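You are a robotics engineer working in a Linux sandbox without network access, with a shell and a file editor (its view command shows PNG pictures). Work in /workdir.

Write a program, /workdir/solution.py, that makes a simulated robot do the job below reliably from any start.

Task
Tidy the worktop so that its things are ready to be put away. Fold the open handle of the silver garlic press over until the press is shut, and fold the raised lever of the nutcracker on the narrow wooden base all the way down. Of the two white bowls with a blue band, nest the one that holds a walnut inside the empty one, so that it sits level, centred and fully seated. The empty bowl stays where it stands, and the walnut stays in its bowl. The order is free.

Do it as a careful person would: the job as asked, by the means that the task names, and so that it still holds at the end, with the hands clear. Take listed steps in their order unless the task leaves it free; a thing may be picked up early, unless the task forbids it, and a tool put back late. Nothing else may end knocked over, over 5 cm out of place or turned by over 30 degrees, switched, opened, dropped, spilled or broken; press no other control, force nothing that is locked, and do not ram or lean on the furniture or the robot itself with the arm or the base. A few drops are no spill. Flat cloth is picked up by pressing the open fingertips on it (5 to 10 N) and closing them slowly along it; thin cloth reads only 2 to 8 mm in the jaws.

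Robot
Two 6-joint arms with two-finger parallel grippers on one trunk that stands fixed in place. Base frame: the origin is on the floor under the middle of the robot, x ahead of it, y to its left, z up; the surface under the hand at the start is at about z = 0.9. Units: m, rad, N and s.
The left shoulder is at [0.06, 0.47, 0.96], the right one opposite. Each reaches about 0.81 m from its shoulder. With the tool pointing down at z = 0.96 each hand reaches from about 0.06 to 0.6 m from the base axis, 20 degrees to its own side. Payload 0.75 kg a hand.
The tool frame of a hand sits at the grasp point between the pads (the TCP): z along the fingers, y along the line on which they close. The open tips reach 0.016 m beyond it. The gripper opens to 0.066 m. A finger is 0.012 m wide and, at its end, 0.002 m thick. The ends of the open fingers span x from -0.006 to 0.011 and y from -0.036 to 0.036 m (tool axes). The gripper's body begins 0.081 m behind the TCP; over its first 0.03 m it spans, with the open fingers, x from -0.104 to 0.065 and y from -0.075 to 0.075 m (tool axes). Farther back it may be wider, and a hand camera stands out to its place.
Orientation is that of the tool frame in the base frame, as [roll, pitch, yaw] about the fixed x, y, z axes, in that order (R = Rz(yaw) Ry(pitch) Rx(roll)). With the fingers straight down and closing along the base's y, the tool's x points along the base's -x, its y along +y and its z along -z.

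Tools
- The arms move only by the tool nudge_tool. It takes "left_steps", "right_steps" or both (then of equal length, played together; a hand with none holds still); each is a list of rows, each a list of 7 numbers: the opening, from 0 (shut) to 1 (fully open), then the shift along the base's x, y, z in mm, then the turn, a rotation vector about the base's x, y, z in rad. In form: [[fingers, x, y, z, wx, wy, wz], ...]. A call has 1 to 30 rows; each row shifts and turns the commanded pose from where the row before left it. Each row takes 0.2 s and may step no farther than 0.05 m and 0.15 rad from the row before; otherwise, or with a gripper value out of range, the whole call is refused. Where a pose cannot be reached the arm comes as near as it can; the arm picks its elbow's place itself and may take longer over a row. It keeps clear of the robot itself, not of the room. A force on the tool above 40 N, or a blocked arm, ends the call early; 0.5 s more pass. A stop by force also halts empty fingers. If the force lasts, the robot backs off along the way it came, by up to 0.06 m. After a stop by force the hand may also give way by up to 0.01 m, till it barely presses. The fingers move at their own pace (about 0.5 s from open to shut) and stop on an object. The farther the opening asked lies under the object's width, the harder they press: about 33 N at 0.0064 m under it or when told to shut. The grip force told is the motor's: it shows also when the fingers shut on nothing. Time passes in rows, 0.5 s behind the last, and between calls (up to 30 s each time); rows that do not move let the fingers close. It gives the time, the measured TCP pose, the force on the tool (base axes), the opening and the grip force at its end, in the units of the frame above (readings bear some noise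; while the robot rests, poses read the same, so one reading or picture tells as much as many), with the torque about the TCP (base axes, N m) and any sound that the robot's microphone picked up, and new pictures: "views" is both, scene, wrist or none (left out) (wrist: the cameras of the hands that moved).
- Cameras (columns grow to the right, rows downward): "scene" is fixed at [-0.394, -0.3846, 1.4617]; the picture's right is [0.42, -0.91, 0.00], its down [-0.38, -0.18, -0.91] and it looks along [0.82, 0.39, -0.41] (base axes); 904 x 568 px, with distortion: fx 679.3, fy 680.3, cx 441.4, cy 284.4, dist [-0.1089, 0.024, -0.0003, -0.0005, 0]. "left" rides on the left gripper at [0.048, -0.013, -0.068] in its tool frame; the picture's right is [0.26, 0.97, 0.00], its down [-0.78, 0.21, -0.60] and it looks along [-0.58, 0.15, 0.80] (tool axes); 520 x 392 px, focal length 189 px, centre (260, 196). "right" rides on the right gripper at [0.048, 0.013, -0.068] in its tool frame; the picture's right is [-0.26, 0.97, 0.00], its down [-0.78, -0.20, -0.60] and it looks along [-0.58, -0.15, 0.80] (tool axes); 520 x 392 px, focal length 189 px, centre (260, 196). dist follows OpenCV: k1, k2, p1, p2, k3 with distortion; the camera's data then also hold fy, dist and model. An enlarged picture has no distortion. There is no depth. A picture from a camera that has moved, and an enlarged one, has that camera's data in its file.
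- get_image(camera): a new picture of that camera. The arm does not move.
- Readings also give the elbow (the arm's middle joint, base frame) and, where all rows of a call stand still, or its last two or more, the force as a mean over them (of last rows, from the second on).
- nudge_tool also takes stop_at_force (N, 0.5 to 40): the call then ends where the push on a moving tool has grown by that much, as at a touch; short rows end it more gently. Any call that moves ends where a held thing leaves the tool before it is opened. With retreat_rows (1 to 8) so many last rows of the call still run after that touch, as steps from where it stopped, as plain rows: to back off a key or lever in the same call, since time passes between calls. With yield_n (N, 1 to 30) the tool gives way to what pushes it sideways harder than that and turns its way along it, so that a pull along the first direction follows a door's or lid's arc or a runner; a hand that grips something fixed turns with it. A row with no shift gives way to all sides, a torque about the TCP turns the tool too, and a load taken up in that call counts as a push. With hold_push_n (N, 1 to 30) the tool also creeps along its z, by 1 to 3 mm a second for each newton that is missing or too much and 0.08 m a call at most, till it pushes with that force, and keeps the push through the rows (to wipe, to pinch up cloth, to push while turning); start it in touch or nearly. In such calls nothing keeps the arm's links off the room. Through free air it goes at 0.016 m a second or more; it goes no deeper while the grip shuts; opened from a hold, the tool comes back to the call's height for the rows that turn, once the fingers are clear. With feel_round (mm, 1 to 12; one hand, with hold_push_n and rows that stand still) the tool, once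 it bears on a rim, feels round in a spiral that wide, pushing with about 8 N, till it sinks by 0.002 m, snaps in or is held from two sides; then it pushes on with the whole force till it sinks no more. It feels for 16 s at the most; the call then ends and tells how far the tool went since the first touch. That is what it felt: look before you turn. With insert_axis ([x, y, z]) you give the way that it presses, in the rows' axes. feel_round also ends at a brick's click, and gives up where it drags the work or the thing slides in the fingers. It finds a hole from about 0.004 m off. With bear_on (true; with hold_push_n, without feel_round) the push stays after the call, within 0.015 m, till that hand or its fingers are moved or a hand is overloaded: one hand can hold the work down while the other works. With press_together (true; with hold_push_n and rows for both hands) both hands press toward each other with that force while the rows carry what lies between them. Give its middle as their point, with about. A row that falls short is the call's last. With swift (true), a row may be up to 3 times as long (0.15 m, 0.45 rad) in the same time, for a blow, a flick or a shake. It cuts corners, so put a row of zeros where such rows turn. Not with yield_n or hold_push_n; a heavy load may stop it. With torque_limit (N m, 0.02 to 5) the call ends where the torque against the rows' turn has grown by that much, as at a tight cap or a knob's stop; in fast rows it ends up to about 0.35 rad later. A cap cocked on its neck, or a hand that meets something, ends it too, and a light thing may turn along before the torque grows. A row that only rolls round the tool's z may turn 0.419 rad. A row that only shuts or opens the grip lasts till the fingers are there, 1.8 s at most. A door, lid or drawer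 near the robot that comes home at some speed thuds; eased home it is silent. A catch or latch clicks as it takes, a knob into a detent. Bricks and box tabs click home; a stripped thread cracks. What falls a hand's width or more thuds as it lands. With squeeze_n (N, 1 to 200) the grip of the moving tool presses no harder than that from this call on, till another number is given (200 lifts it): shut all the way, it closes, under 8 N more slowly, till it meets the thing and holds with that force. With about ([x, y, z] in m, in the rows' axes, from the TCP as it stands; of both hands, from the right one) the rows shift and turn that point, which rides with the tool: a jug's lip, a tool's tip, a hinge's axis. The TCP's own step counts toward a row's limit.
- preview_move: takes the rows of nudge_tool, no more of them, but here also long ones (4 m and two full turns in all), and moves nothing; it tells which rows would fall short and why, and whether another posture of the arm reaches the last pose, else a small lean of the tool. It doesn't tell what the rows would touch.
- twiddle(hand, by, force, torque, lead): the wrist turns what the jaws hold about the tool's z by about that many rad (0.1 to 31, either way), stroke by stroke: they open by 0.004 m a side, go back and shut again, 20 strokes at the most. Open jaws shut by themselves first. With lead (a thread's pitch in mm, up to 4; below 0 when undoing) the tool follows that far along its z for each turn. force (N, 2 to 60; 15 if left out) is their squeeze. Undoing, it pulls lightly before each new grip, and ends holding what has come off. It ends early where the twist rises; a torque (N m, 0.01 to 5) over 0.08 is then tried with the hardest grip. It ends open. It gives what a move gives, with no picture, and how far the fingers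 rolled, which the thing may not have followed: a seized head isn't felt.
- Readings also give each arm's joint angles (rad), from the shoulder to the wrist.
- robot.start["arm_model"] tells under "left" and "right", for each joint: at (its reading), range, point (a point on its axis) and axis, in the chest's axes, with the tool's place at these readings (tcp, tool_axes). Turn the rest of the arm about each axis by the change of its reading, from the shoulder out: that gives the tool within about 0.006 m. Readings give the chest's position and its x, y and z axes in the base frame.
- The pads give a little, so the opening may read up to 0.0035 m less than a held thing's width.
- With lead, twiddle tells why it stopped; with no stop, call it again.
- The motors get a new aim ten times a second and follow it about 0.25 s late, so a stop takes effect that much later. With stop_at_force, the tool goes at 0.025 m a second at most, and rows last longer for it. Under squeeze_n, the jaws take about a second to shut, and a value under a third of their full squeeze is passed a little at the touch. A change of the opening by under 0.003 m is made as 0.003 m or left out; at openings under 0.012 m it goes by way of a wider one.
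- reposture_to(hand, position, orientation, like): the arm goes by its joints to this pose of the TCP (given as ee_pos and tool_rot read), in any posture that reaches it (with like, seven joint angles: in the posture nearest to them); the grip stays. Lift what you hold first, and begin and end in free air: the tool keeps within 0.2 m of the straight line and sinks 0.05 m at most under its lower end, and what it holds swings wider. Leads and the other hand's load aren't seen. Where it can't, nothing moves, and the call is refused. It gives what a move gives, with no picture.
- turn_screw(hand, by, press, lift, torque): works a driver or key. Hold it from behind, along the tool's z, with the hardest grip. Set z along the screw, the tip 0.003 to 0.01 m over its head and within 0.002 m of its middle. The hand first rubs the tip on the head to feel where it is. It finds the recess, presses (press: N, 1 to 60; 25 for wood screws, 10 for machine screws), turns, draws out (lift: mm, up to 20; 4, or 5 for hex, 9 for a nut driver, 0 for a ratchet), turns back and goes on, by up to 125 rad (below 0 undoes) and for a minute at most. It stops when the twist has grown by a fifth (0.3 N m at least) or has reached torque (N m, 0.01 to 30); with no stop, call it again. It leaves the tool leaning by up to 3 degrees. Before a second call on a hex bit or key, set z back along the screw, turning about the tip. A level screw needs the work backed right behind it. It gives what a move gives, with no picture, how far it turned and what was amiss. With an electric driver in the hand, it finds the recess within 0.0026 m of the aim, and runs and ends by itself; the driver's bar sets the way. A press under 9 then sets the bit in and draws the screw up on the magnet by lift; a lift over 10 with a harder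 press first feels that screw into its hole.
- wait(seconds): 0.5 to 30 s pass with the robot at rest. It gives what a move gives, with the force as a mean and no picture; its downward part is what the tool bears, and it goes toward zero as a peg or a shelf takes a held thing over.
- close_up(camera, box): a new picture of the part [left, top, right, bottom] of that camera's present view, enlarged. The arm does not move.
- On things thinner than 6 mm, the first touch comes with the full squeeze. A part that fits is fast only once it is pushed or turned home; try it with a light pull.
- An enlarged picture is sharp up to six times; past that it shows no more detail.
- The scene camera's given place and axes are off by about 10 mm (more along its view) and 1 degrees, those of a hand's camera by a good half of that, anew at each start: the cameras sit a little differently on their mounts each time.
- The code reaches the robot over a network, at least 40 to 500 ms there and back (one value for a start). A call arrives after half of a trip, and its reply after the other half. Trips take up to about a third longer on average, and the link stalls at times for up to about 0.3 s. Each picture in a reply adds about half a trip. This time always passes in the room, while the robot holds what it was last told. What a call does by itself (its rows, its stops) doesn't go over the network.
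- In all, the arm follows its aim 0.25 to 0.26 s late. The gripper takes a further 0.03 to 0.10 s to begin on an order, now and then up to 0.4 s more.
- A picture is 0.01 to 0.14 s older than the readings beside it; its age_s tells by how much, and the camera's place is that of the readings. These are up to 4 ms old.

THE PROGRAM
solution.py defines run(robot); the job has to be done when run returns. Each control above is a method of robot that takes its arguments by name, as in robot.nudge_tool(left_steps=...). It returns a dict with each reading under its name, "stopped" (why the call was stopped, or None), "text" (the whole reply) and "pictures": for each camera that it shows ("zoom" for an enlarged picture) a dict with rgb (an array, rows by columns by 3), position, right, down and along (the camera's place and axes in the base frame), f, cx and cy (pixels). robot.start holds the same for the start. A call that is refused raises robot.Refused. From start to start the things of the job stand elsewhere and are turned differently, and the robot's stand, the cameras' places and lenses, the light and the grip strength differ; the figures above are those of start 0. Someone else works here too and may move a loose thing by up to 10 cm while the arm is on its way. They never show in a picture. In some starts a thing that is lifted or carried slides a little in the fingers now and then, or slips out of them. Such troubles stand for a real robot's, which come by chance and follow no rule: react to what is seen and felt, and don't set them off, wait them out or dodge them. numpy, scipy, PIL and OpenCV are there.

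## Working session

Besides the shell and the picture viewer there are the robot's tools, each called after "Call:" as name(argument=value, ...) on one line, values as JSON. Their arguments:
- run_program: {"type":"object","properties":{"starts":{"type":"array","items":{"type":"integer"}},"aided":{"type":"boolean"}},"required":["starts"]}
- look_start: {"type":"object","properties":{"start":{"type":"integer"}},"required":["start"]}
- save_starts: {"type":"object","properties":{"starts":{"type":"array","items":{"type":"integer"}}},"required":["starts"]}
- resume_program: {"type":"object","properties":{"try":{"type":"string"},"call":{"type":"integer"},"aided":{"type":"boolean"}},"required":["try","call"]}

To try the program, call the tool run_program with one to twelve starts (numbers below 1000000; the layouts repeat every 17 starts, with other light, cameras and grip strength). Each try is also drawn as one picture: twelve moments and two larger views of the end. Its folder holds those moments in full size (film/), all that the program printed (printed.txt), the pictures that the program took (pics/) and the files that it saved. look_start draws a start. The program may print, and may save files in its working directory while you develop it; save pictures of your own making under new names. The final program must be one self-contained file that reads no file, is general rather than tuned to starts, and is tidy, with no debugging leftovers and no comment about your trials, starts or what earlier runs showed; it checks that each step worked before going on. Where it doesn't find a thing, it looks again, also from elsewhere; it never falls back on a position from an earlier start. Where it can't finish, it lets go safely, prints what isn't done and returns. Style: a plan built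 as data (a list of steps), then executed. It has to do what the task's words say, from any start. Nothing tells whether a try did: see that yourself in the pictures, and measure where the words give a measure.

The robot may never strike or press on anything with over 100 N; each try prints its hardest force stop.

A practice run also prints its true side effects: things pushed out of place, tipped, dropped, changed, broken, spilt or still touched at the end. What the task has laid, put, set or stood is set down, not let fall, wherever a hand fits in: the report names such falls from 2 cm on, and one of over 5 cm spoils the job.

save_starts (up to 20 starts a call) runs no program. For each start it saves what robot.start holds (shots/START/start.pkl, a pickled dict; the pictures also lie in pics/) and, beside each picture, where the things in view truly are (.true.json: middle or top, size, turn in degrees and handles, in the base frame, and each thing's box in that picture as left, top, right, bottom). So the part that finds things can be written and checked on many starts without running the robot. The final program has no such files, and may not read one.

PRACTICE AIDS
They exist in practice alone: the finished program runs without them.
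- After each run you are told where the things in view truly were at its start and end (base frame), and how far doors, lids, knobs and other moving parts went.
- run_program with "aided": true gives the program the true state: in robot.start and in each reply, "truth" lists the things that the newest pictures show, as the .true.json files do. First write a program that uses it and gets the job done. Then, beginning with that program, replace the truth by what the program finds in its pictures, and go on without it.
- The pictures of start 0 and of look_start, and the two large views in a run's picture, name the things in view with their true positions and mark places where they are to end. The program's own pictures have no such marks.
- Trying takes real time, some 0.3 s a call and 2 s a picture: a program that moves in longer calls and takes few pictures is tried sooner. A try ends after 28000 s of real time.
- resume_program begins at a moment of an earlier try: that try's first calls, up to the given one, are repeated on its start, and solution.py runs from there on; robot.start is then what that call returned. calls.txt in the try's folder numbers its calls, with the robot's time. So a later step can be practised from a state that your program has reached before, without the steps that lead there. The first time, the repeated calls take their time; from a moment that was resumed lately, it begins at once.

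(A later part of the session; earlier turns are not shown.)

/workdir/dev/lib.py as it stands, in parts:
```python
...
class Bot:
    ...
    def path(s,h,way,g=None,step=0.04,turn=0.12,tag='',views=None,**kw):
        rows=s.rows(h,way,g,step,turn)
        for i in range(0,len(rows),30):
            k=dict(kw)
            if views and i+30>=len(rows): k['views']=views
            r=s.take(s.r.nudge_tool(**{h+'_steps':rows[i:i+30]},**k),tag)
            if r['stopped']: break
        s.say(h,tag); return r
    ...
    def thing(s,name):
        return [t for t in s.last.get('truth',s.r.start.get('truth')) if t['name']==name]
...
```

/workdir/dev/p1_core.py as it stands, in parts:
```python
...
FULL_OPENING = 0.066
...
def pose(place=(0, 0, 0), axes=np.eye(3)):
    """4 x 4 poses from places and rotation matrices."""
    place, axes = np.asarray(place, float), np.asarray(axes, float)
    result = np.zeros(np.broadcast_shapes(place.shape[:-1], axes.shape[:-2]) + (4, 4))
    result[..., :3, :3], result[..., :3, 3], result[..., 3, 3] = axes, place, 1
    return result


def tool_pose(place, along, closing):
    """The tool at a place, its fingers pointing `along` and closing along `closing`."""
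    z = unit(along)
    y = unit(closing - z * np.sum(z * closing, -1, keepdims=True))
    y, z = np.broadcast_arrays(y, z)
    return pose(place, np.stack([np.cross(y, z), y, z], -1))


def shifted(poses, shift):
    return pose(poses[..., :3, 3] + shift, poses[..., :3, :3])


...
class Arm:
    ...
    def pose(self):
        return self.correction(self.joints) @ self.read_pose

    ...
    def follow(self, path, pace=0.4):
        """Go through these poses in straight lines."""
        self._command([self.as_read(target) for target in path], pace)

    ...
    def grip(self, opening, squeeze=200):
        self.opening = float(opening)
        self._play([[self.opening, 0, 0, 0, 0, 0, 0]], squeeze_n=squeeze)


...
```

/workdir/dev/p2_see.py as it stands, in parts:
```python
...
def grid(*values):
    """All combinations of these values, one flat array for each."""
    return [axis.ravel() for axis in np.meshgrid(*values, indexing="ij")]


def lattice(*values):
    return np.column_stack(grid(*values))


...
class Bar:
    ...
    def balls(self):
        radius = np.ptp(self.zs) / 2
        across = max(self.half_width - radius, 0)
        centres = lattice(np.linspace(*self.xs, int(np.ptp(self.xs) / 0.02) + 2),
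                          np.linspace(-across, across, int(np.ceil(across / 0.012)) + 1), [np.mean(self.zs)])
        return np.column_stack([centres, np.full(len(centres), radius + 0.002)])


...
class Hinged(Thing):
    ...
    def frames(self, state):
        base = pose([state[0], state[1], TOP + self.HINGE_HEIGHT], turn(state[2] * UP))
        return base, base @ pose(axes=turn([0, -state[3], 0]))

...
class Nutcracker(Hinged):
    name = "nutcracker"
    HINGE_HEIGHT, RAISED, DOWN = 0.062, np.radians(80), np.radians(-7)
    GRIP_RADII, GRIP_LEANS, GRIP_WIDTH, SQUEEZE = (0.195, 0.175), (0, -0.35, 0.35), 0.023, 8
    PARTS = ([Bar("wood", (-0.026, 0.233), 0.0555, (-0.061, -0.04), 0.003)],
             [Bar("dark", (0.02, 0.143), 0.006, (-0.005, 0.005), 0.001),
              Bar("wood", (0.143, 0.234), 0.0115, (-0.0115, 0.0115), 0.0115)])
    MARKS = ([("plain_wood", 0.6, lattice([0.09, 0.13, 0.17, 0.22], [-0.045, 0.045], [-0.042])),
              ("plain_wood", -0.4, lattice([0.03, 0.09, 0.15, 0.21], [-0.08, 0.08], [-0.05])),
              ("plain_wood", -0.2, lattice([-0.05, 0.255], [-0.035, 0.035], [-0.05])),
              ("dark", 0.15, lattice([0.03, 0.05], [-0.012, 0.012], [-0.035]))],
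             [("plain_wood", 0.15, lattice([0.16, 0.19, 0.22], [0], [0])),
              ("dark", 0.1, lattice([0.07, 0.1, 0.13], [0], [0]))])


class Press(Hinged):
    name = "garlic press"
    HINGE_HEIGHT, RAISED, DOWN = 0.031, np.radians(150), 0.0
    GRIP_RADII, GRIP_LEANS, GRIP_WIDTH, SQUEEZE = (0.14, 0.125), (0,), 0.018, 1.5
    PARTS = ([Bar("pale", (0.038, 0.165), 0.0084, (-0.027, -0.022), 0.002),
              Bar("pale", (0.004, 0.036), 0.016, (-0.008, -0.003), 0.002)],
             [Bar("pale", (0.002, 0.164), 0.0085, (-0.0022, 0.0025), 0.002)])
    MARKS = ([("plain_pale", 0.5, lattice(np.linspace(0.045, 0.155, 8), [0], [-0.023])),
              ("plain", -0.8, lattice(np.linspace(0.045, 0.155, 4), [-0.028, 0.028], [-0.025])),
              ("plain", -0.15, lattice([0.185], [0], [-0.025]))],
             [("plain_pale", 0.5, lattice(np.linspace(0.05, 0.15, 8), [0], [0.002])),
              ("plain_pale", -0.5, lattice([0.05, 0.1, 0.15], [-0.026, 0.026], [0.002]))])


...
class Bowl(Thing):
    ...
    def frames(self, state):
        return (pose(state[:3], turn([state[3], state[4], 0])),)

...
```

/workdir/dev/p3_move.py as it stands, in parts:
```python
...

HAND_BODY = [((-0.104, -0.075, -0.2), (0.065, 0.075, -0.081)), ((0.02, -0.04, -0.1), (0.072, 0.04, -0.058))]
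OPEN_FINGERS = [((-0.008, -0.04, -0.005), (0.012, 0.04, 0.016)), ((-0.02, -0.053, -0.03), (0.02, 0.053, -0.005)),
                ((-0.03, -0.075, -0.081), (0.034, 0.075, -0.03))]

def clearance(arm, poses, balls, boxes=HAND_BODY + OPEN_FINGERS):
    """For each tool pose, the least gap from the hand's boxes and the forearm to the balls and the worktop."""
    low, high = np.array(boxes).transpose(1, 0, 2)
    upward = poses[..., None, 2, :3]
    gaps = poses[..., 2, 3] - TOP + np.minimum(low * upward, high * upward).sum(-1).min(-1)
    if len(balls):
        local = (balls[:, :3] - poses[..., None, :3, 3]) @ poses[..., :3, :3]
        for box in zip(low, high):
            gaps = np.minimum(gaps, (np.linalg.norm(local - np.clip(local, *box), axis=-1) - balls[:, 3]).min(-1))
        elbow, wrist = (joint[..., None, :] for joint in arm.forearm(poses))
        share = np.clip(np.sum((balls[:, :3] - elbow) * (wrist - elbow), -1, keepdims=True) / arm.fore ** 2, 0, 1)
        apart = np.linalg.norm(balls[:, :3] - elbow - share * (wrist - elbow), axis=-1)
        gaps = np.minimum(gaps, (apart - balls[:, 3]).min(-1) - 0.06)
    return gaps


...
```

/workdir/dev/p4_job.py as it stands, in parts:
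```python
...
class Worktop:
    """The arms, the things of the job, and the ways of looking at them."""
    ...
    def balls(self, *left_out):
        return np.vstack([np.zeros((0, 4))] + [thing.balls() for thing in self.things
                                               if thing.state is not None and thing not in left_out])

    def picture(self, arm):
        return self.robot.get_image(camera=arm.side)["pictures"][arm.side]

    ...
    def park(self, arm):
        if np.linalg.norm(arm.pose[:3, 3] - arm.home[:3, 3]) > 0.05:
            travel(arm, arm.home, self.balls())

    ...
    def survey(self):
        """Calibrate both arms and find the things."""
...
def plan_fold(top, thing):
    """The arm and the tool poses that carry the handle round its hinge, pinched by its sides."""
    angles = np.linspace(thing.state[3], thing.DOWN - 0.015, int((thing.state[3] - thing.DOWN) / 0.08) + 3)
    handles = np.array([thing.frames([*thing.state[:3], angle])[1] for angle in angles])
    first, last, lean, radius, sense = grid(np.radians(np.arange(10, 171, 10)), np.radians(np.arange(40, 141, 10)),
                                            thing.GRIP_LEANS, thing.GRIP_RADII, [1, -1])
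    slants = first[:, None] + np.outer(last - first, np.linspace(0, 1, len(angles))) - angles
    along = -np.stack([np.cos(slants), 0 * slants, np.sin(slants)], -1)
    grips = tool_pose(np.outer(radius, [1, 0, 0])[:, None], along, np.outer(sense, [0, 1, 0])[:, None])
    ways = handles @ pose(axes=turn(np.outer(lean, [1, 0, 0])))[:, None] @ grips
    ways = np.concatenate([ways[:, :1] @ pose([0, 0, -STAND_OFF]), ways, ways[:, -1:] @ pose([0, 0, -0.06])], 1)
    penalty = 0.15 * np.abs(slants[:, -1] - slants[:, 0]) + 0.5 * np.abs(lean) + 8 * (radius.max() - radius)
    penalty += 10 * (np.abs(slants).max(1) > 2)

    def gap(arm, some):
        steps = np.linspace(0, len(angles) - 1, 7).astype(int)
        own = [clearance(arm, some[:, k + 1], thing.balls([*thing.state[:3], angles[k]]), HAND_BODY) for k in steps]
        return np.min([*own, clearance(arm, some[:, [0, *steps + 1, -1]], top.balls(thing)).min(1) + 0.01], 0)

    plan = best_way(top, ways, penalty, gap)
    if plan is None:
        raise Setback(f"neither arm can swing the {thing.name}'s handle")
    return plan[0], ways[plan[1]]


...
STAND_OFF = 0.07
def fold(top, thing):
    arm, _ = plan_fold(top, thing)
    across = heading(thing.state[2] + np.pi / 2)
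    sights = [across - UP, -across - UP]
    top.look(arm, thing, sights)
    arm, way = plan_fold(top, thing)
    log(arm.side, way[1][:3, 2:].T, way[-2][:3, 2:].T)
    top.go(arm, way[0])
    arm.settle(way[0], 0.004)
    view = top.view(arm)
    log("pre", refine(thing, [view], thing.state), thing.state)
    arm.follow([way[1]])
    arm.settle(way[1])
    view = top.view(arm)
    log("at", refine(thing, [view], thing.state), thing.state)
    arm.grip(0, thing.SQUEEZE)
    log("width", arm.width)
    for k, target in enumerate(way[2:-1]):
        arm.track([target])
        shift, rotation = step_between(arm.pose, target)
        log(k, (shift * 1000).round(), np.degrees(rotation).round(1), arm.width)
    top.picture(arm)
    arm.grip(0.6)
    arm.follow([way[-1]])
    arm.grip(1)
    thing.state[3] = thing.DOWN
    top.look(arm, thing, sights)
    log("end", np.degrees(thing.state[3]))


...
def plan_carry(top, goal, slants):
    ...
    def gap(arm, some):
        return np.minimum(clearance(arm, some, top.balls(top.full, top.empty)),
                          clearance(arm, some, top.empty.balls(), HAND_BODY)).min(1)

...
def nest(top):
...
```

```bash
cd /workdir; python3 - <<'EOF'
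s=open('/workdir/dev/p3_move.py').read()
a=s.index("HAND_BODY ="); b=s.index("def clearance")
s=s[:a]+'''HAND_BODY = [((-0.104, -0.075, -0.2), (0.065, 0.075, -0.081)), ((0.028, -0.035, -0.1), (0.07, 0.035, -0.06))]


def hand_boxes(width=FULL_OPENING):
    """Boxes, in tool axes, round the hand with its fingers this far open."""
    fingers = [(-0.008, 0.012, 0.008, -0.005, 0.016), (-0.018, 0.018, 0.02, -0.03, -0.005),
               (-0.03, 0.034, 0.04, -0.081, -0.03)]
    return HAND_BODY + [((back, -width / 2 - thick, low), (front, width / 2 + thick, high))
                        for back, front, thick, low, high in fingers]


'''+s[b:]
s=s.replace("boxes=HAND_BODY + OPEN_FINGERS):","boxes=hand_boxes()):")
open('/workdir/dev/p3_move.py','w').write(s)
s=open('/workdir/dev/p2_see.py').read()
s=s.replace("lattice(np.linspace(*self.xs, int(np.ptp(self.xs) / 0.02) + 2),","lattice(np.linspace(self.xs[0] + radius, self.xs[1] - radius, int(np.ptp(self.xs) / 0.02) + 2),")
s=s.replace("(0.195, 0.175), (0, -0.35, 0.35)","(0.205, 0.19), (0, -0.3, 0.3)")
open('/workdir/dev/p2_see.py','w').write(s)
s=open('/workdir/dev/p4_job.py').read()
s=s.replace("""        return np.min([*own, clearance(arm, some[:, [0, *steps + 1, -1]], top.balls(thing)).min(1) + 0.01], 0)""","""        others = clearance(arm, some[:, [0, *steps + 1, -1]], top.balls(thing), hand_boxes(0.04)).min(1)
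        return np.min([*own, others + 0.01], 0)""")
s=s.replace("clearance(arm, some, top.balls(top.full, top.empty)),","clearance(arm, some, top.balls(top.full, top.empty), hand_boxes(0.035)),")
s=s.replace("thing.DOWN - 0.015, int(","thing.DOWN - 0.01, int(")
open('/workdir/dev/p4_job.py','w').write(s)
EOF
python3 dev/plans.py
cat > solution.py <<'EOF'
import sys; sys.path.insert(0,'/workdir/dev')
from p4_job import *
import p4_job, traceback
np.set_printoptions(precision=3,suppress=True,linewidth=170)
def run(robot):
    top=Worktop(robot); top.survey()
    for job in (lambda: fold(top,top.nutcracker), lambda: fold(top,top.press), lambda: nest(top)):
        job()
    for a in top.arms: top.park(a)
    print('\n'*40)
EOF
```

```text
0 r [ 0.64 -0.   -0.77] [-0.17  0.   -0.98] 1.00 | l [-0.   -0.77 -0.64] [-0.   -0.64 -0.77] 1.00 | ('r', array([1.  , 0.04]), array([210.,  45.,  45.])) 1.0
1 r [ 0.94 -0.28 -0.18] [-0.01  0.29 -0.96] 1.00 | l [-0.   -0.77 -0.64] [-0.   -0.64 -0.77] 0.20 | ('r', array([1.  , 0.04]), array([240.,  15.,  45.])) 0.8
2 r [ 0.87 -0.   -0.5 ] [ 0.17 -0.   -0.98] 1.00 | l [-0.   -0.64 -0.77] [-0.   -0.64 -0.77] 1.00 | ('r', array([1.  , 0.02]), array([240.,  30.,  60.])) 0.8
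3 r [ 0.77 -0.   -0.64] [ 0.17 -0.   -0.98] 1.00 | l [-0.   -0.64 -0.77] [-0.   -0.64 -0.77] 1.00 | ('r', array([0.99, 0.04]), array([210., -15., -45.])) 1.0
4 r [ 0.87 -0.   -0.5 ] [ 0.17 -0.   -0.98] 1.00 | l [-0.   -0.77 -0.64] [-0.   -0.64 -0.77] 1.00 | ('r', array([1.  , 0.04]), array([240.,  15.,  45.])) 0.8
5 r [ 0.77 -0.   -0.64] [ 0.17 -0.   -0.98] 1.00 | l [-0.   -0.5  -0.87] [-0.   -0.64 -0.77] 1.00 | ('r', array([1.  , 0.05]), array([170.,   0., -30.])) 0.9
6 r [ 0.98 -0.   -0.17] [ 0.17 -0.   -0.98] 1.00 | l [-0.   -0.34 -0.94] [-0.   -0.64 -0.77] 1.00 | ('l', array([0.79, 0.05]), array([160.,  15.,  15.])) 0.9
7 r [ 0.87 -0.   -0.5 ] [ 0.17 -0.   -0.98] 0.98 | l [-0.   -0.64 -0.77] [-0.   -0.64 -0.77] 1.00 | ('l', array([1.  , 0.04]), array([ 70.,  15., -45.])) 1.0
8 r [ 0.77 -0.   -0.64] [ 0.17 -0.   -0.98] 1.00 | l [-0.   -0.5  -0.87] [-0.   -0.64 -0.77] 1.00 | ('r', array([1.  , 0.05]), array([170.,   0., -30.])) 1.0
9 r [ 0.87 -0.   -0.5 ] [ 0.17 -0.   -0.98] 1.00 | l [-0.   -0.17 -0.98] [-0.   -0.64 -0.77] 1.00 | ('l', array([0.64, 0.04]), array([200.,   0.,  45.])) 1.0
10 r [ 0.94 -0.   -0.34] [ 0. -0. -1.] 0.86 | l [-0.   -0.77 -0.64] [-0.   -0.64 -0.77] 0.04 | ('r', array([0.94, 0.05]), array([260.,   0.,  30.])) 0.7
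11 r [ 0.64 -0.   -0.77] [-0.17  0.   -0.98] 0.98 | l [-0.   -0.64 -0.77] [-0.   -0.64 -0.77] 1.00 | ('r', array([0.88, 0.05]), array([170.,   0., -30.])) 0.9
12 r [ 0.77 -0.   -0.64] [ 0.17 -0.   -0.98] 1.00 | l [-0.   -0.5  -0.87] [-0.   -0.64 -0.77] 1.00 | ('l', array([0.86, 0.05]), array([ 70.,   0., -30.])) 1.0
13 r [ 0.77 -0.   -0.64] [ 0.17 -0.   -0.98] 1.00 | l [-0.   -0.5  -0.87] [-0.   -0.64 -0.77] 1.00 | ('l', array([1.  , 0.04]), array([ 50.,   0., -45.])) 0.9
14 r [ 0.87 -0.   -0.5 ] [ 0.17 -0.   -0.98] 1.00 | l [-0.   -0.5  -0.87] [-0.   -0.64 -0.77] 1.00 | ('l', array([1.  , 0.04]), array([180.,   0.,  45.])) 1.0
15 r [ 0.94 -0.   -0.34] [ 0.17 -0.   -0.98] 1.00 | l [-0.   -0.64 -0.77] [-0.   -0.64 -0.77] 1.00 | ('l', array([1.  , 0.04]), array([ 70.,   0., -45.])) 0.8
16 r [ 0.87 -0.   -0.5 ] [ 0.17 -0.   -0.98] 1.00 | l [-0.   -0.34 -0.94] [-0.   -0.64 -0.77] 1.00 | ('l', array([0.9 , 0.02]), array([ 90.,   0., -60.])) 1.0
```

Call:
run_program(starts=[107,104], aided=true)

```text
start 107: the program crashed; ended at 88 s after 42 calls; force stops 0; side effects: none; picture: runs/010_start107/film.png
truly, at the start (base frame, m): garlic press handle middle [0.39, 0.077, 0.966], turned to 150.0 degrees (shut 0.0, open 150.0); nutcracker lever middle [0.608, -0.227, 1.105], turned to -79.9 degrees (shut -80.0, open 7.0); bowl middle [0.327, -0.162, 0.935], turned -90.0 degrees; coffee mill crank middle [0.61, -0.402, 1.103], turned to 0.0 degrees (shut 0.0, open 360.0); garlic press middle [0.39, 0.222, 0.914], turned -90.0 degrees; sponge middle [0.43, -0.73, 0.916]; walnut middle [0.326, -0.173, 0.918], turned -91.0 degrees; kitchen scale tare button middle [0.564, -0.645, 0.919], slid to -0.0 (shut 0.0, open 0.002); lever nutcracker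 middle [0.53, -0.227, 0.936], turned -90.0 degrees; coffee mill middle [0.68, -0.39, 0.99], turned -80.0 degrees; orange half middle [0.615, 0.665, 0.931], turned -50.0 degrees; coffee mill drawer middle [0.67, -0.392, 0.929], slid to 0.0 (shut 0.0, open 0.075); kitchen scale middle [0.65, -0.59, 0.909], turned -90.0 degrees
truly, at the end (base frame, m): garlic press handle middle [0.39, 0.077, 0.966], turned to 150.0 degrees (shut 0.0, open 150.0); nutcracker lever middle [0.489, -0.227, 0.945], turned to 7.0 degrees (shut -80.0, open 7.0); bowl middle [0.327, -0.162, 0.935], turned -90.0 degrees; bowl top [0.5, -0.008, 0.904], turned -162.0 degrees; lever nutcracker middle [0.53, -0.227, 0.936], turned -90.0 degrees; coffee mill crank middle [0.61, -0.402, 1.103], turned to 0.0 degrees (shut 0.0, open 360.0); bowl middle [0.5, -0.008, 0.935], turned -162.0 degrees; coffee mill middle [0.68, -0.39, 0.99], turned -80.0 degrees; coffee mill drawer middle [0.67, -0.392, 0.929], slid to 0.0 (shut 0.0, open 0.075); garlic press middle [0.39, 0.222, 0.914], turned -90.0 degrees; open paint tin middle [0.83, -0.217, 0.942], turned -80.0 degrees; open varnish tin middle [0.85, -0.097, 0.942], turned -80.0 degrees; kitchen scale middle [0.65, -0.59, 0.909], turned -90.0 degrees; orange half middle [0.615, 0.665, 0.931], turned -50.0 degrees
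truly, parts that move: garlic press handle turns from 0 (shut) to 150 (open) degrees: 150 at the start, 150 to 150 on the way, 150 at the end; nutcracker lever turns from -80 (shut) to 7 (open) degrees: -79.9 at the start, -79.9 to 7 on the way, 7 at the end; coffee mill crank turns from 0 (shut) to 360 (open) degrees: 0 at the start, 0 to 0 on the way, 0 at the end; kitchen scale tare button slides from 0 (shut) to 2 (open) mm: -0 at the start, -0 to -0 on the way, -0 at the end; coffee mill drawer slides from 0 (shut) to 75 (open) mm: 0 at the start, 0 to 0 on the way, 0 at the end
score 0.70 share 0.82 [0.397 0.146 1.586 2.635]
   garlic press score 0.49 share 0.07 [0.222 0.418 4.742 2.567]
   garlic press score 0.48 share 0.08 [ 0.211 -0.563  4.413  2.571]
   garlic press score 0.47 share 0.15 [ 0.236 -0.381  1.542  2.545]
   bowl with the walnut score 0.79 share 0.90 [ 0.509 -0.003  0.971  0.006 -0.026]
   bowl with the walnut score 0.68 share 0.97 [ 0.334 -0.16   0.972  0.004  0.003]
   bowl with the walnut score 0.48 share 0.08 [ 0.201 -0.119  0.969  0.012  0.015]
   nutcracker score 0.95 share 0.85 [ 0.64  -0.224  3.139  1.397]
   nutcracker score 0.85 share 0.41 [ 0.701 -0.224  3.141  0.095]
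   nutcracker score 0.62 share 0.12 [ 0.62  -0.303  2.612 -0.081]
   nutcracker score 0.61 share 0.14 [ 0.699 -0.271  2.706 -0.171]
right [[ 0.766 -0.002 -0.643]
 [ 0.607 -0.224  1.149]] [[ 0.174 -0.    -0.985]
 [ 0.452 -0.223  0.937]]
pre (array([ 0.642, -0.225,  3.133,  1.373]), np.float64(0.720125786163522)) [ 0.64  -0.224  3.139  1.397]
at (array([ 0.642, -0.225,  3.134,  1.392]), np.float64(0.44981412639405205)) [ 0.64  -0.224  3.139  1.397]
width 0.0231
0 [-5.  0.  4.] [0.5 0.2 0.2] 0.0231
1 [-2.  0.  4.] [ 0.3 -0.2  0.2] 0.0229
2 [-0. -1.  4.] [ 0.1 -0.7 -0. ] 0.0226
3 [ 1. -0.  0.] [ 0.3 -0.2  0. ] 0.0216
4 [ 1.  0. -2.] [-0.2  0.2  0.1] 0.0198
5 [ 0. -1. -4.] [-0.3  0.4  0.1] 0.0182
Traceback (most recent call last):
  File "solution.py", line 8, in run
    job()
    ~~~^^
  File "solution.py", line 7, in <lambda>
    for job in (lambda: fold(top,top.nutcracker), lambda: fold(top,top.press), lambda: nest(top)):
                        ~~~~^^^^^^^^^^^^^^^^^^^^
  File "/workdir/dev/p4_job.py", line 185, in fold
    arm.track([target])
    ~~~~~~~~~^^^^^^^^^^
  File "/workdir/dev/p1_core.py", line 336, in track
    self._command([stepped(self.command, shift, rotation)], 0.25)
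    ~~~~~~~~~~~~~^^^^^^^^^^^^^^^^^^^^^^^^^^^^^^^^^^^^^^^^^^^^^^^^
  File "/workdir/dev/p1_core.py", line 318, in _command
    self._play(rows + [[self.opening, 0, 0, 0, 0, 0, 0]])
    ~~~~~~~~~~^^^^^^^^^^^^^^^^^^^^^^^^^^^^^^^^^^^^^^^^^^^
  File "/workdir/dev/p1_core.py", line 306, in _play
    raise Setback(self.reply["stopped"])
p1_core.Setback: stopped in row 3 (right hand): the held thing left the tool; the commanded pose is now the measured one

start 104: the program crashed; ended at 86 s after 44 calls; force stops 0; side effects: none; picture: runs/010_start104/film.png
truly, at the start (base frame, m): garlic press handle middle [0.44, 0.047, 0.966], turned to 150.0 degrees (shut 0.0, open 150.0); nutcracker lever middle [0.658, -0.257, 1.105], turned to -79.9 degrees (shut -80.0, open 7.0); bowl middle [0.377, -0.192, 0.935], turned -90.0 degrees; coffee mill crank middle [0.66, -0.452, 1.103], turned to 0.0 degrees (shut 0.0, open 360.0); walnut middle [0.376, -0.203, 0.918], turned -91.0 degrees; garlic press middle [0.44, 0.192, 0.914], turned -90.0 degrees; sponge middle [0.48, -0.78, 0.916]; lever nutcracker middle [0.58, -0.257, 0.936], turned -90.0 degrees
truly, at the end (base frame, m): garlic press handle middle [0.44, 0.047, 0.966], turned to 150.0 degrees (shut 0.0, open 150.0); nutcracker lever middle [0.536, -0.256, 0.945], turned to 7.0 degrees (shut -80.0, open 7.0); bowl middle [0.377, -0.192, 0.935], turned -90.0 degrees; bowl top [0.66, -0.044, 0.904], turned 71.0 degrees; lever nutcracker middle [0.577, -0.256, 0.936], turned -90.0 degrees; coffee mill crank middle [0.66, -0.452, 1.103], turned to 0.0 degrees (shut 0.0, open 360.0); walnut middle [0.376, -0.203, 0.918], turned -91.0 degrees; bowl middle [0.66, -0.044, 0.935], turned 71.0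 degrees; coffee mill middle [0.73, -0.44, 0.99], turned -80.0 degrees; coffee mill drawer middle [0.72, -0.442, 0.929], slid to 0.0 (shut 0.0, open 0.075); open paint tin middle [0.88, -0.247, 0.942], turned -80.0 degrees; open varnish tin middle [0.9, -0.127, 0.942], turned -80.0 degrees; garlic press middle [0.44, 0.192, 0.914], turned -90.0 degrees
truly, parts that move: garlic press handle turns from 0 (shut) to 150 (open) degrees: 150 at the start, 150 to 150 on the way, 150 at the end; nutcracker lever turns from -80 (shut) to 7 (open) degrees: -79.9 at the start, -79.9 to 7 on the way, 7 at the end; coffee mill crank turns from 0 (shut) to 360 (open) degrees: 0 at the start, 0 to 0 on the way, 0 at the end; top linen drawer slides from 0 (shut) to 400 (open) mm: 0 at the start, 0 to 0 on the way, 0 at the end; coffee mill drawer slides from 0 (shut) to 75 (open) mm: 0 at the start, 0 to 0 on the way, 0 at the end; pepper mill top turns from 0 (shut) to 360 (open) degrees: -0 at the start, -0 to -0 on the way, -0 at the end; salt mill top turns from 0 (shut) to 360 (open) degrees: -0 at the start, -0 to -0 on the way, -0 at the end
score 0.80 share 0.90 [0.438 0.103 1.56  2.621]
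   garlic press score 0.56 share 0.43 [ 0.466 -0.016  5.131  2.746]
   garlic press score 0.52 share 0.43 [0.434 0.168 1.488 2.671]
   garlic press score 0.43 share 0.23 [ 0.264 -0.028  4.825  2.618]
   bowl with the walnut score 0.87 share 0.93 [ 0.656 -0.052  0.971  0.002 -0.002]
   bowl with the walnut score 0.66 share 0.96 [ 0.372 -0.197  0.971 -0.007 -0.003]
   nutcracker score 0.95 share 0.88 [ 0.678 -0.264  3.131  1.408]
   nutcracker score 0.84 share 0.41 [ 0.739 -0.264  3.133  0.107]
   nutcracker score 0.61 share 0.19 [ 0.67  -0.18   3.562  0.038]
   nutcracker score 0.58 share 0.10 [ 0.652 -0.351  2.547  0.021]
right [[ 0.94  -0.01  -0.342]
 [ 0.647 -0.264  1.149]] [[ 0.174 -0.002 -0.985]
 [ 0.49  -0.262  0.937]]
pre (array([ 0.678, -0.264,  3.133,  1.397]), np.float64(0.8285714285714286)) [ 0.678 -0.264  3.131  1.408]
at (array([ 0.679, -0.264,  3.131,  1.399]), np.float64(0.5378151260504201)) [ 0.678 -0.264  3.131  1.408]
width 0.0211
0 [-4.  0.  2.] [ 0.3  0.3 -0.1] 0.0211
1 [-0.  0.  3.] [ 0.3 -0.6  0.4] 0.0211
2 [-1.  0.  3.] [ 0.1 -0.4  0.2] 0.0211
3 [-1.  1.  4.] [-0.  -0.5  0.5] 0.0209
4 [-1.  1.  4.] [ 0.2 -0.1  0.1] 0.0209
5 [-1.  0.  2.] [-0.  -0.4  0.4] 0.0205
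6 [ 4. -0. -3.] [-0.2 -0.  -0. ] 0.0189
7 [-0. -0. -5.] [-0.2  0.8 -0.2] 0.0189
Traceback (most recent call last):
  File "solution.py", line 8, in run
    job()
    ~~~^^
  File "solution.py", line 7, in <lambda>
    for job in (lambda: fold(top,top.nutcracker), lambda: fold(top,top.press), lambda: nest(top)):
                        ~~~~^^^^^^^^^^^^^^^^^^^^
  File "/workdir/dev/p4_job.py", line 185, in fold
    arm.track([target])
    ~~~~~~~~~^^^^^^^^^^
  File "/workdir/dev/p1_core.py", line 336, in track
    self._command([stepped(self.command, shift, rotation)], 0.25)
    ~~~~~~~~~~~~~^^^^^^^^^^^^^^^^^^^^^^^^^^^^^^^^^^^^^^^^^^^^^^^^
  File "/workdir/dev/p1_core.py", line 318, in _command
    self._play(rows + [[self.opening, 0, 0, 0, 0, 0, 0]])
    ~~~~~~~~~~^^^^^^^^^^^^^^^^^^^^^^^^^^^^^^^^^^^^^^^^^^^
  File "/workdir/dev/p1_core.py", line 306, in _play
    raise Setback(self.reply["stopped"])
p1_core.Setback: stopped in row 3 (right hand): the held thing left the tool; the commanded pose is now the measured one
```

```bash
cd /workdir
python3 - <<'EOF'
s=open('/workdir/dev/p2_see.py').read()
s=s.replace("    GRIP_RADII, GRIP_LEANS, GRIP_WIDTH, SQUEEZE = (0.205, 0.19), (0, -0.3, 0.3), 0.023, 8\n","    GRIP_RADII, GRIP_SIDES, GRIP_DEPTH, SQUEEZE, LET_GO = (0.2, 0.185), (-0.7, 0.7), 0.005, 2.5, 0.045\n")
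s=s.replace("    GRIP_RADII, GRIP_LEANS, GRIP_WIDTH, SQUEEZE = (0.14, 0.125), (0,), 0.018, 1.5\n","    GRIP_RADII, GRIP_SIDES, GRIP_DEPTH, SQUEEZE, LET_GO = (0.14, 0.125), (0,), -0.003, 1.5, 0.0\n")
open('/workdir/dev/p2_see.py','w').write(s)
s=open('/workdir/dev/p4_job.py').read()
a=s.index("    angles = np.linspace(thing.state[3], thing.DOWN"); b=s.index("    def gap(arm, some):\n        steps")
s=s[:a]+'''    angles = np.linspace(thing.state[3], thing.DOWN + thing.LET_GO, int((thing.state[3] - thing.DOWN) / 0.08) + 3)
    shares = np.linspace(0, 1, len(angles))
    handles = np.array([thing.frames([*thing.state[:3], angle])[1] for angle in angles])
    first, last, side, radius, sense = (values[:, None] for values in grid(
        np.radians(np.arange(0, 171, 10)), np.radians(np.arange(40, 141, 10)), thing.GRIP_SIDES, thing.GRIP_RADII, [1, -1]))
    slants = first + (last - first) * shares - angles
    along = -np.stack([np.cos(side) * np.cos(slants), np.sin(side) + 0 * slants, np.cos(side) * np.sin(slants)], -1)
    closing = np.cross([1, 0, 0], along) if side.any() else np.array([0, 1, 0])
    depths = np.interp(shares, [0.8, 1], [thing.GRIP_DEPTH, -0.003])[:, None]
    ways = handles @ tool_pose(radius[..., None] * [1, 0, 0] + depths * along, along, sense[..., None] * closing)
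    ways = np.concatenate([ways[:, :1] @ pose([0, 0, -STAND_OFF]), ways, ways[:, -1:] @ pose([0, 0, -0.06])], 1)
    penalty = (0.15 * np.abs(slants[:, -1] - slants[:, 0]) + 8 * (radius.max() - radius[:, 0])
               + 10 * (np.abs(slants).max(1) > 2) + 0.5 * np.abs(slants[:, -1] - 1.5))

'''+s[b:]
s=s.replace("""    arm.grip(0.6)
    arm.follow([way[-1]])""","""    arm.grip((arm.width + 0.008) / FULL_OPENING)
    arm.follow([way[-1]], 0.2)""")
s=s.replace("""        log(k, (shift * 1000).round(), np.degrees(rotation).round(1), arm.width)
    top.picture(arm)""","""        trace.append((round(np.linalg.norm(shift) * 1000), round(arm.width * 1000, 1)))
    log(trace)
    top.picture(arm)""").replace("""    for k, target in enumerate(way[2:-1]):""","""    trace = []
    for k, target in enumerate(way[2:-1]):""")
open('/workdir/dev/p4_job.py','w').write(s)
EOF
python3 dev/plans.py | cut -c1-130
cat > solution.py <<'EOF'
import sys; sys.path.insert(0,'/workdir/dev')
from p4_job import *
import p4_job, traceback
np.set_printoptions(precision=3,suppress=True,linewidth=170)
LOG=open('log.txt','w')
def log(*a): print(*a,file=LOG,flush=True)
p4_job.log=log
def run(robot):
    top=Worktop(robot); top.survey()
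    for job in (lambda: fold(top,top.nutcracker), lambda: fold(top,top.press), lambda: nest(top)):
        try: job()
        except Setback as e:
            log('SETBACK',e)
            for a in top.arms:
                a.grip(1); a.follow([shifted(a.pose,[-.02,0,.04])])
    for a in top.arms: top.park(a)
EOF
```

```text
0 r [ 0.38  0.64 -0.66] [ 0.13  0.64 -0.75] 1.00 | l [-0.   -0.77 -0.64] [-0.   -0.17 -0.98] 1.00 | ('r', array([1.  , 0.04]), arr
1 r [ 0.72  0.64 -0.26] [ 0.13  0.64 -0.75] 1.00 | l [-0.   -0.77 -0.64] [-0.   -0.34 -0.94] 0.16 | ('r', array([1.  , 0.04]), arr
2 r [ 0.66  0.64 -0.38] [ 0.13  0.64 -0.75] 1.00 | l [-0.   -0.64 -0.77] [-0.   -0.17 -0.98] 1.00 | ('r', array([1.  , 0.02]), arr
3 r [ 0.49  0.64 -0.59] [ 0.13  0.64 -0.75] 1.00 | l [-0.   -0.64 -0.77] [-0. -0. -1.] 0.98 | ('r', array([0.99, 0.04]), array([21
4 r [ 0.59  0.64 -0.49] [ 0.13  0.64 -0.75] 0.98 | l [-0.   -0.77 -0.64] [-0. -0. -1.] 1.00 | ('r', array([1.  , 0.04]), array([24
5 r [ 0.49  0.64 -0.59] [ 0.13  0.64 -0.75] 1.00 | l [-0.   -0.5  -0.87] [-0. -0. -1.] 1.00 | ('r', array([1.  , 0.05]), array([17
6 r [ 0.66  0.64 -0.38] [ 0.13  0.64 -0.75] 0.82 | l [-0.   -0.34 -0.94] [-0. -0. -1.] 1.00 | ('l', array([0.79, 0.05]), array([16
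7 r [ 0.66  0.64 -0.38] [ 0.13  0.64 -0.75] 1.00 | l [-0.   -0.64 -0.77] [-0. -0. -1.] 1.00 | ('l', array([1.  , 0.04]), array([ 7
8 r [ 0.49  0.64 -0.59] [ 0.13  0.64 -0.75] 1.00 | l [-0.   -0.5  -0.87] [-0. -0. -1.] 1.00 | ('r', array([1.  , 0.05]), array([17
9 r [ 0.49  0.64 -0.59] [ 0.13  0.64 -0.75] 1.00 | l [-0.   -0.17 -0.98] [-0. -0. -1.] 1.00 | ('l', array([0.64, 0.04]), array([20
10 r [ 0.72  0.64 -0.26] [ 0.13  0.64 -0.75] 1.00 | l [-0.   -0.77 -0.64] [-0.   -0.34 -0.94] 0.00 | ('r', array([0.94, 0.05]), ar
11 r [ 0.49  0.64 -0.59] [ 0.13  0.64 -0.75] 1.00 | l [-0.   -0.77 -0.64] [-0. -0. -1.] 1.00 | ('r', array([0.88, 0.05]), array([1
12 r [ 0.49  0.64 -0.59] [ 0.13  0.64 -0.75] 1.00 | l [-0.   -0.5  -0.87] [-0. -0. -1.] 1.00 | ('l', array([0.86, 0.05]), array([ 
13 r [ 0.49  0.64 -0.59] [ 0.13  0.64 -0.75] 1.00 | l [-0.   -0.5  -0.87] [-0. -0. -1.] 1.00 | ('l', array([1.  , 0.04]), array([ 
14 r [ 0.59  0.64 -0.49] [ 0.13  0.64 -0.75] 1.00 | l [-0.   -0.5  -0.87] [-0. -0. -1.] 1.00 | ('l', array([1.  , 0.04]), array([1
15 r [ 0.66  0.64 -0.38] [ 0.13  0.64 -0.75] 1.00 | l [-0.   -0.64 -0.77] [-0. -0. -1.] 1.00 | ('l', array([1.  , 0.04]), array([ 
16 r [ 0.59  0.64 -0.49] [ 0.13  0.64 -0.75] 1.00 | l [-0.   -0.34 -0.94] [-0. -0. -1.] 1.00 | ('l', array([0.9 , 0.02]), array([ 
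```

Call:
run_program(starts=[107,104], aided=true)

```text
start 107: the program ran to its end; ended at 253 s after 151 calls; force stops 0; side effects: none; picture: runs/011_start107/film.png
truly, at the start (base frame, m): garlic press handle middle [0.39, 0.077, 0.966], turned to 150.0 degrees (shut 0.0, open 150.0); nutcracker lever middle [0.608, -0.227, 1.105], turned to -79.9 degrees (shut -80.0, open 7.0); bowl middle [0.327, -0.162, 0.935], turned -90.0 degrees; coffee mill crank middle [0.61, -0.402, 1.103], turned to 0.0 degrees (shut 0.0, open 360.0); garlic press middle [0.39, 0.222, 0.914], turned -90.0 degrees; sponge middle [0.43, -0.73, 0.916]; walnut middle [0.326, -0.173, 0.918], turned -91.0 degrees; kitchen scale tare button middle [0.564, -0.645, 0.919], slid to -0.0 (shut 0.0, open 0.002); lever nutcracker middle [0.53, -0.227, 0.936], turned -90.0 degrees; coffee mill middle [0.68, -0.39, 0.99], turned -80.0 degrees; orange half middle [0.615, 0.665, 0.931], turned -50.0 degrees; coffee mill drawer middle [0.67, -0.392, 0.929], slid to 0.0 (shut 0.0, open 0.075); kitchen scale middle [0.65, -0.59, 0.909], turned -90.0 degrees
truly, at the end (base frame, m): garlic press handle middle [0.39, 0.239, 0.931], turned to -0.0 degrees (shut 0.0, open 150.0); nutcracker lever middle [0.489, -0.229, 0.945], turned to 7.0 degrees (shut -80.0, open 7.0); bowl middle [0.504, -0.011, 0.953], turned -101.0 degrees; coffee mill crank middle [0.61, -0.402, 1.103], turned to 0.0 degrees (shut 0.0, open 360.0); garlic press middle [0.39, 0.253, 0.914], turned -90.0 degrees; sponge middle [0.43, -0.73, 0.916]; kitchen scale tare button middle [0.564, -0.645, 0.919], slid to -0.0 (shut 0.0, open 0.002); lever nutcracker middle [0.53, -0.229, 0.936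], turned -89.0 degrees; coffee mill middle [0.68, -0.39, 0.99], turned -80.0 degrees; kitchen scale middle [0.65, -0.59, 0.909], turned -90.0 degrees; coffee mill drawer middle [0.67, -0.392, 0.929], slid to 0.0 (shut 0.0, open 0.075); orange half middle [0.615, 0.665, 0.931], turned -50.0 degrees
truly, parts that move: garlic press handle turns from 0 (shut) to 150 (open) degrees: 150 at the start, -0 to 150 on the way, -0 at the end; nutcracker lever turns from -80 (shut) to 7 (open) degrees: -79.9 at the start, -79.9 to 7 on the way, 7 at the end; coffee mill crank turns from 0 (shut) to 360 (open) degrees: 0 at the start, 0 to 0 on the way, 0 at the end; kitchen scale tare button slides from 0 (shut) to 2 (open) mm: -0 at the start, -0 to -0 on the way, -0 at the end; coffee mill drawer slides from 0 (shut) to 75 (open) mm: 0 at the start, 0 to 0 on the way, 0 at the end

start 104: the program ran to its end; ended at 259 s after 161 calls; force stops 0; side effects: none; picture: runs/011_start104/film.png
truly, at the start (base frame, m): garlic press handle middle [0.44, 0.047, 0.966], turned to 150.0 degrees (shut 0.0, open 150.0); nutcracker lever middle [0.658, -0.257, 1.105], turned to -79.9 degrees (shut -80.0, open 7.0); bowl middle [0.377, -0.192, 0.935], turned -90.0 degrees; coffee mill crank middle [0.66, -0.452, 1.103], turned to 0.0 degrees (shut 0.0, open 360.0); walnut middle [0.376, -0.203, 0.918], turned -91.0 degrees; garlic press middle [0.44, 0.192, 0.914], turned -90.0 degrees; sponge middle [0.48, -0.78, 0.916]; lever nutcracker middle [0.58, -0.257, 0.936], turned -90.0 degrees
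truly, at the end (base frame, m): garlic press handle middle [0.443, 0.12, 0.999], turned to 76.4 degrees (shut 0.0, open 150.0); nutcracker lever middle [0.539, -0.262, 0.945], turned to 7.0 degrees (shut -80.0, open 7.0); bowl middle [0.658, -0.059, 0.953], turned -78.0 degrees; coffee mill crank middle [0.66, -0.452, 1.103], turned to 0.0 degrees (shut 0.0, open 360.0); lever nutcracker middle [0.58, -0.261, 0.936], turned -89.0 degrees; garlic press middle [0.443, 0.188, 0.914], turned -90.0 degrees; sponge middle [0.48, -0.78, 0.916]; kitchen scale tare button middle [0.614, -0.695, 0.919], slid to -0.0 (shut 0.0, open 0.002)
truly, parts that move: garlic press handle turns from 0 (shut) to 150 (open) degrees: 150 at the start, 76.4 to 150 on the way, 76.4 at the end; nutcracker lever turns from -80 (shut) to 7 (open) degrees: -79.9 at the start, -80 to 7 on the way, 7 at the end; coffee mill crank turns from 0 (shut) to 360 (open) degrees: 0 at the start, 0 to 0 on the way, 0 at the end; top linen drawer slides from 0 (shut) to 400 (open) mm: 0 at the start, 0 to 0 on the way, 0 at the end; coffee mill drawer slides from 0 (shut) to 75 (open) mm: 0 at the start, 0 to 0 on the way, 0 at the end; pepper mill top turns from 0 (shut) to 360 (open) degrees: -0 at the start, -0 to -0 on the way, -0 at the end; kitchen scale tare button slides from 0 (shut) to 2 (open) mm: -0 at the start, -0 to -0 on the way, -0 at the end
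```

```bash
cd /workdir; for s in 107 104; do echo == $s; grep -v "score" runs/011_start$s/log.txt | sed 's/np.float64//g' | cut -c1-420; done
```

```text
== 107
right [[ 0.494  0.642 -0.586]
 [ 0.608 -0.221  1.156]] [[ 0.135  0.644 -0.753]
 [ 0.441 -0.225  0.949]]
pre (array([ 0.64 , -0.225,  3.139,  1.399]), (0.7062937062937062)) [ 0.641 -0.224  3.138  1.397]
at (array([ 0.64 , -0.225,  3.14 ,  1.397]), (0.6136363636363636)) [ 0.641 -0.224  3.138  1.397]
width 0.0213
[(7, 21.3), (2, 21.3), (3, 21.3), (4, 21.3), (4, 21.6), (3, 21.3), (3, 21.6), (1, 21.3), (1, 21.3), (2, 21.3), (2, 21.3), (2, 21.3), (1, 21.1), (3, 20.8), (8, 20.5), (5, 20.0), (3, 20.0), (3, 20.0), (1, 20.3), (0, 20.5)]
end -6.8045714410185205
left [[ 0.007 -0.5   -0.866]
 [ 0.397  0.026  1.004]] [[ 0.    -0.    -1.   ]
 [ 0.394  0.286  0.934]]
pre (array([0.395, 0.146, 1.574, 2.617]), (0.9655172413793104)) [0.396 0.146 1.585 2.618]
at (array([0.396, 0.136, 1.567, 2.59 ]), (0.75)) [0.396 0.146 1.585 2.618]
width 0.0156
SETBACK stopped in row 3 (left hand): the held thing left the tool; the commanded pose is now the measured one
right ((1.0), (0.040560170956419644), array([280.,   0.,  30.]))
pre [ 0.333 -0.157  0.97   0.008  0.001] 1.0 [ 0.332 -0.156  0.971 -0.003  0.003]
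at [ 0.334 -0.156  0.97   0.006 -0.01 ] 0.6785714285714286 [ 0.332 -0.156  0.971 -0.003  0.003]
held [ 0.332 -0.16   0.976 -0.011  0.03 ] [-0.454 -3.029  5.515] [-0.588  1.56 ] 0.7727272727272727 0.0039 empty [ 0.504 -0.003  0.971 -0.001  0.003] 1.0
held [ 0.331 -0.157  0.997 -0.     0.014] [-1.095 -0.778  0.619] [0.075 0.871] 0.47619047619047616 0.0039 empty [ 0.509 -0.001  0.972 -0.001  0.003] 0.21153846153846154
held [ 0.392 -0.104  1.018 -0.042 -0.018] [ 1.428 -0.04  -2.016] [-2.452 -0.897] 0.8181818181818182 0.0039 empty [ 0.505 -0.001  0.971 -0.001  0.003] 0.0
held [ 0.446 -0.053  1.071 -0.001  0.005] [-1.092  0.124 -0.059] [-0.119  0.338] 0.7142857142857143 0.0039 empty [ 0.522 -0.002  0.972 -0.001  0.003] 0.11904761904761904
held [ 0.505 -0.001  1.039  0.006 -0.015] [ 0.733  1.347 -0.886] [ 0.546 -0.903] 0.8636363636363636 0.0039 empty [ 0.503 -0.002  0.971 -0.001  0.003] 0.275
0.06 [-0.544 -0.71  -0.181] [-11.6, -11.1, -7.3]
held [ 0.506 -0.001  1.051  0.006  0.007] [ 0.357 -0.434 -0.152] [0.157 0.341] 0.9090909090909091 0.0039 empty [ 0.504 -0.002  0.971 -0.001  0.003] 0.3
0.04 [-0.582  0.337  1.822] [6.7, 6.6, 4.3]
held [ 0.506 -0.002  1.029 -0.012 -0.012] [0.105 0.168 0.152] [-0.477 -0.658] 0.9090909090909091 0.0039 empty [ 0.504 -0.002  0.971 -0.001  0.003] 0.225
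0.025 [ 0.642 -0.545  1.059] [7.0, 8.6, 4.8]
held [ 0.507 -0.     1.014  0.022  0.001] [ 2.151  0.423 -0.957] [1.144 0.011] 0.75 0.0039 empty [ 0.506 -0.001  0.971 -0.001  0.003] 0.25
0.012 [-0.179  0.293 -1.582] [-2.2, -4.2, -0.6]
held [ 0.504 -0.003  1.006 -0.005  0.002] [-1.141 -1.282  0.782] [-0.416  0.42 ] 0.8636363636363636 0.0039 empty [ 0.506 -0.002  0.971 -0.001  0.003] 0.26666666666666666
0.006 [-0.983  0.23   1.213] [2.8, 1.7, 4.1]
held [ 0.508  0.001  0.995  0.027 -0.01 ] [ 1.795  2.637 -1.356] [ 1.369 -0.707] 0.8260869565217391 0.0036 empty [ 0.509  0.001  0.972 -0.001  0.003] 0.21428571428571427
0.0 [ 0.055 -0.399  1.211] [-9.4, -10.5, -4.3]
held [ 0.507 -0.     0.99   0.03   0.003] [ 1.571  0.942 -0.627] [1.33  0.176] 0.8333333333333334 0.0036 empty [ 0.506 -0.001  0.971 -0.001  0.003] 0.23076923076923078
held [0.506 0.001 0.991 0.029 0.021] [-0.244  0.598  1.042] [0.052 1.067] 0.5217391304347826 0.0166 empty [ 0.507 -0.001  0.973 -0.001  0.003] 0.25925925925925924
final [ 0.51  -0.003  0.987  0.001 -0.003] 0.9375 [ 0.509 -0.005  0.972  0.003 -0.015] 0.48148148148148145
== 104
right [[ 0.593  0.637 -0.492]
 [ 0.649 -0.262  1.157]] [[ 0.14   0.643 -0.753]
 [ 0.479 -0.265  0.949]]
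pre (array([ 0.678, -0.264,  3.131,  1.407]), (0.782312925170068)) [ 0.679 -0.265  3.13   1.406]
at (array([ 0.679, -0.265,  3.126,  1.403]), (0.5486381322957199)) [ 0.679 -0.265  3.13   1.406]
width 0.0205
[(10, 20.5), (7, 21.2), (2, 21.4), (3, 22.0), (6, 21.8), (6, 21.8), (6, 21.6), (4, 21.6), (1, 21.4), (1, 21.6), (2, 21.8), (2, 21.8), (2, 21.6), (3, 21.4), (5, 21.2), (9, 20.5), (6, 20.3), (3, 20.3), (4, 20.3), (1, 20.5), (3, 20.7)]
end -7.034364362972395
left [[-0.005 -0.766 -0.643]
 [ 0.44  -0.017  1.002]] [[-0.    -0.    -1.   ]
 [ 0.441  0.243  0.934]]
pre (array([0.438, 0.105, 1.56 , 2.63 ]), (0.6758620689655173)) [0.441 0.103 1.565 2.629]
at (array([0.436, 0.087, 1.613, 2.496]), (0.5161290322580645)) [0.441 0.103 1.565 2.629]
width 0.016
SETBACK stopped in row 2 (left hand): the held thing left the tool; the commanded pose is now the measured one
right ((1.0), (0.024491461014205164), array([240.,  30.,  60.]))
pre [ 0.37  -0.195  0.972 -0.002  0.002] 0.819672131147541 [ 0.372 -0.197  0.972  0.009 -0.001]
at [ 0.365 -0.191  0.972  0.013  0.01 ] 0.20689655172413793 [ 0.372 -0.197  0.972  0.009 -0.001]
held [ 0.372 -0.198  0.972  0.012 -0.064] [-0.925 -0.549  0.849] [ 0.848 -3.545] 0.5 0.0065 empty [ 0.656 -0.05   0.972  0.005 -0.001] 0.0
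held [ 0.371 -0.197  0.991 -0.028  0.006] [-0.407  0.211 -0.362] [-0.935 -0.453] 0.2608695652173913 0.0065 empty [ 0.66  -0.071  0.972  0.005 -0.001] 0.3055555555555556
held [ 0.443 -0.16   0.995  0.009 -0.003] [ 0.372  0.789 -0.238] [ 0.424 -0.203] 0.25 0.0065 empty [ 0.656 -0.05   0.972  0.005 -0.001] 0.0
held [ 0.515 -0.122  1.013  0.013 -0.003] [ 0.867  1.854 -0.163] [ 0.847 -0.629] 0.25 0.0065 empty [ 0.656 -0.05   0.972  0.005 -0.001] 0.0
held [ 0.585 -0.09   1.059 -0.018  0.006] [-1.073 -2.476 -0.135] [-0.825  0.41 ] 0.2608695652173913 0.0054 empty [ 0.656 -0.05   0.972  0.005 -0.001] 0.0
held [ 0.656 -0.051  1.04  -0.013  0.001] [-0.415 -0.393 -0.075] [-0.683 -0.269] 0.22727272727272727 0.0054 empty [ 0.656 -0.05   0.972  0.005 -0.001] 0.27586206896551724
0.06 [-0.22  -0.958 -0.458] [-17.5, -14.1, -6.0]
held [ 0.656 -0.049  1.053 -0.001  0.006] [0.062 0.144 0.086] [0.03  0.129] 0.22727272727272727 0.0054 empty [ 0.657 -0.05   0.972  0.005 -0.001] 0.28
0.04 [-0.844 -0.056  6.927] [-1.7, -0.9, -11.2]
held [ 0.657 -0.05   1.024 -0.023  0.002] [-0.438 -0.087 -0.077] [-0.766 -0.475] 0.17391304347826086 0.0054 empty [ 0.656 -0.05   0.972  0.005 -0.001] 0.24242424242424243
0.025 [-0.104 -0.269 -1.335] [28.6, 24.0, 0.4]
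held [ 0.655 -0.051  1.019 -0.008 -0.007] [-0.551 -0.816 -0.088] [-0.719 -0.066] 0.19047619047619047 0.0054 empty [ 0.655 -0.05   0.973  0.005 -0.001] 0.2647058823529412
0.012 [ 1.302 -0.659 -9.78 ] [-8.5, -6.4, -2.9]
held [ 0.655 -0.049  1.014  0.023 -0.002] [ 0.417  0.64  -0.078] [0.97  0.353] 0.18181818181818182 0.0054 empty [ 0.654 -0.05   0.972  0.005 -0.001] 0.2647058823529412
0.006 [-0.36   0.213 -1.892] [-1.9, -1.7, 2.1]
held [ 0.654 -0.051  1.004  0.043 -0.034] [-2.925 -0.746  3.925] [ 2.025 -1.67 ] 0.0 0.0054 empty [ 0.653 -0.05   0.972  0.005 -0.001] 0.14285714285714285
0.0 [ 2.167  0.315 -4.135] [-22.7, -19.3, -3.3]
held [ 0.654 -0.051  0.997  0.008  0.004] [0. 0. 0.] [0. 0.] 0.0 0.0054 empty [ 0.655 -0.051  0.972  0.005 -0.001] 0.10810810810810811
held [ 0.655 -0.05   0.995  0.026  0.003] [ 0.265  0.849 -0.37 ] [ 1.051 -0.066] 0.16666666666666666 0.0164 empty [ 0.653 -0.051  0.972  0.005 -0.001] 0.13333333333333333
final [ 0.656 -0.065  0.988  0.003 -0.   ] 0.9117647058823529 [ 0.656 -0.065  0.988  0.005  0.001] 0.9104477611940298
```

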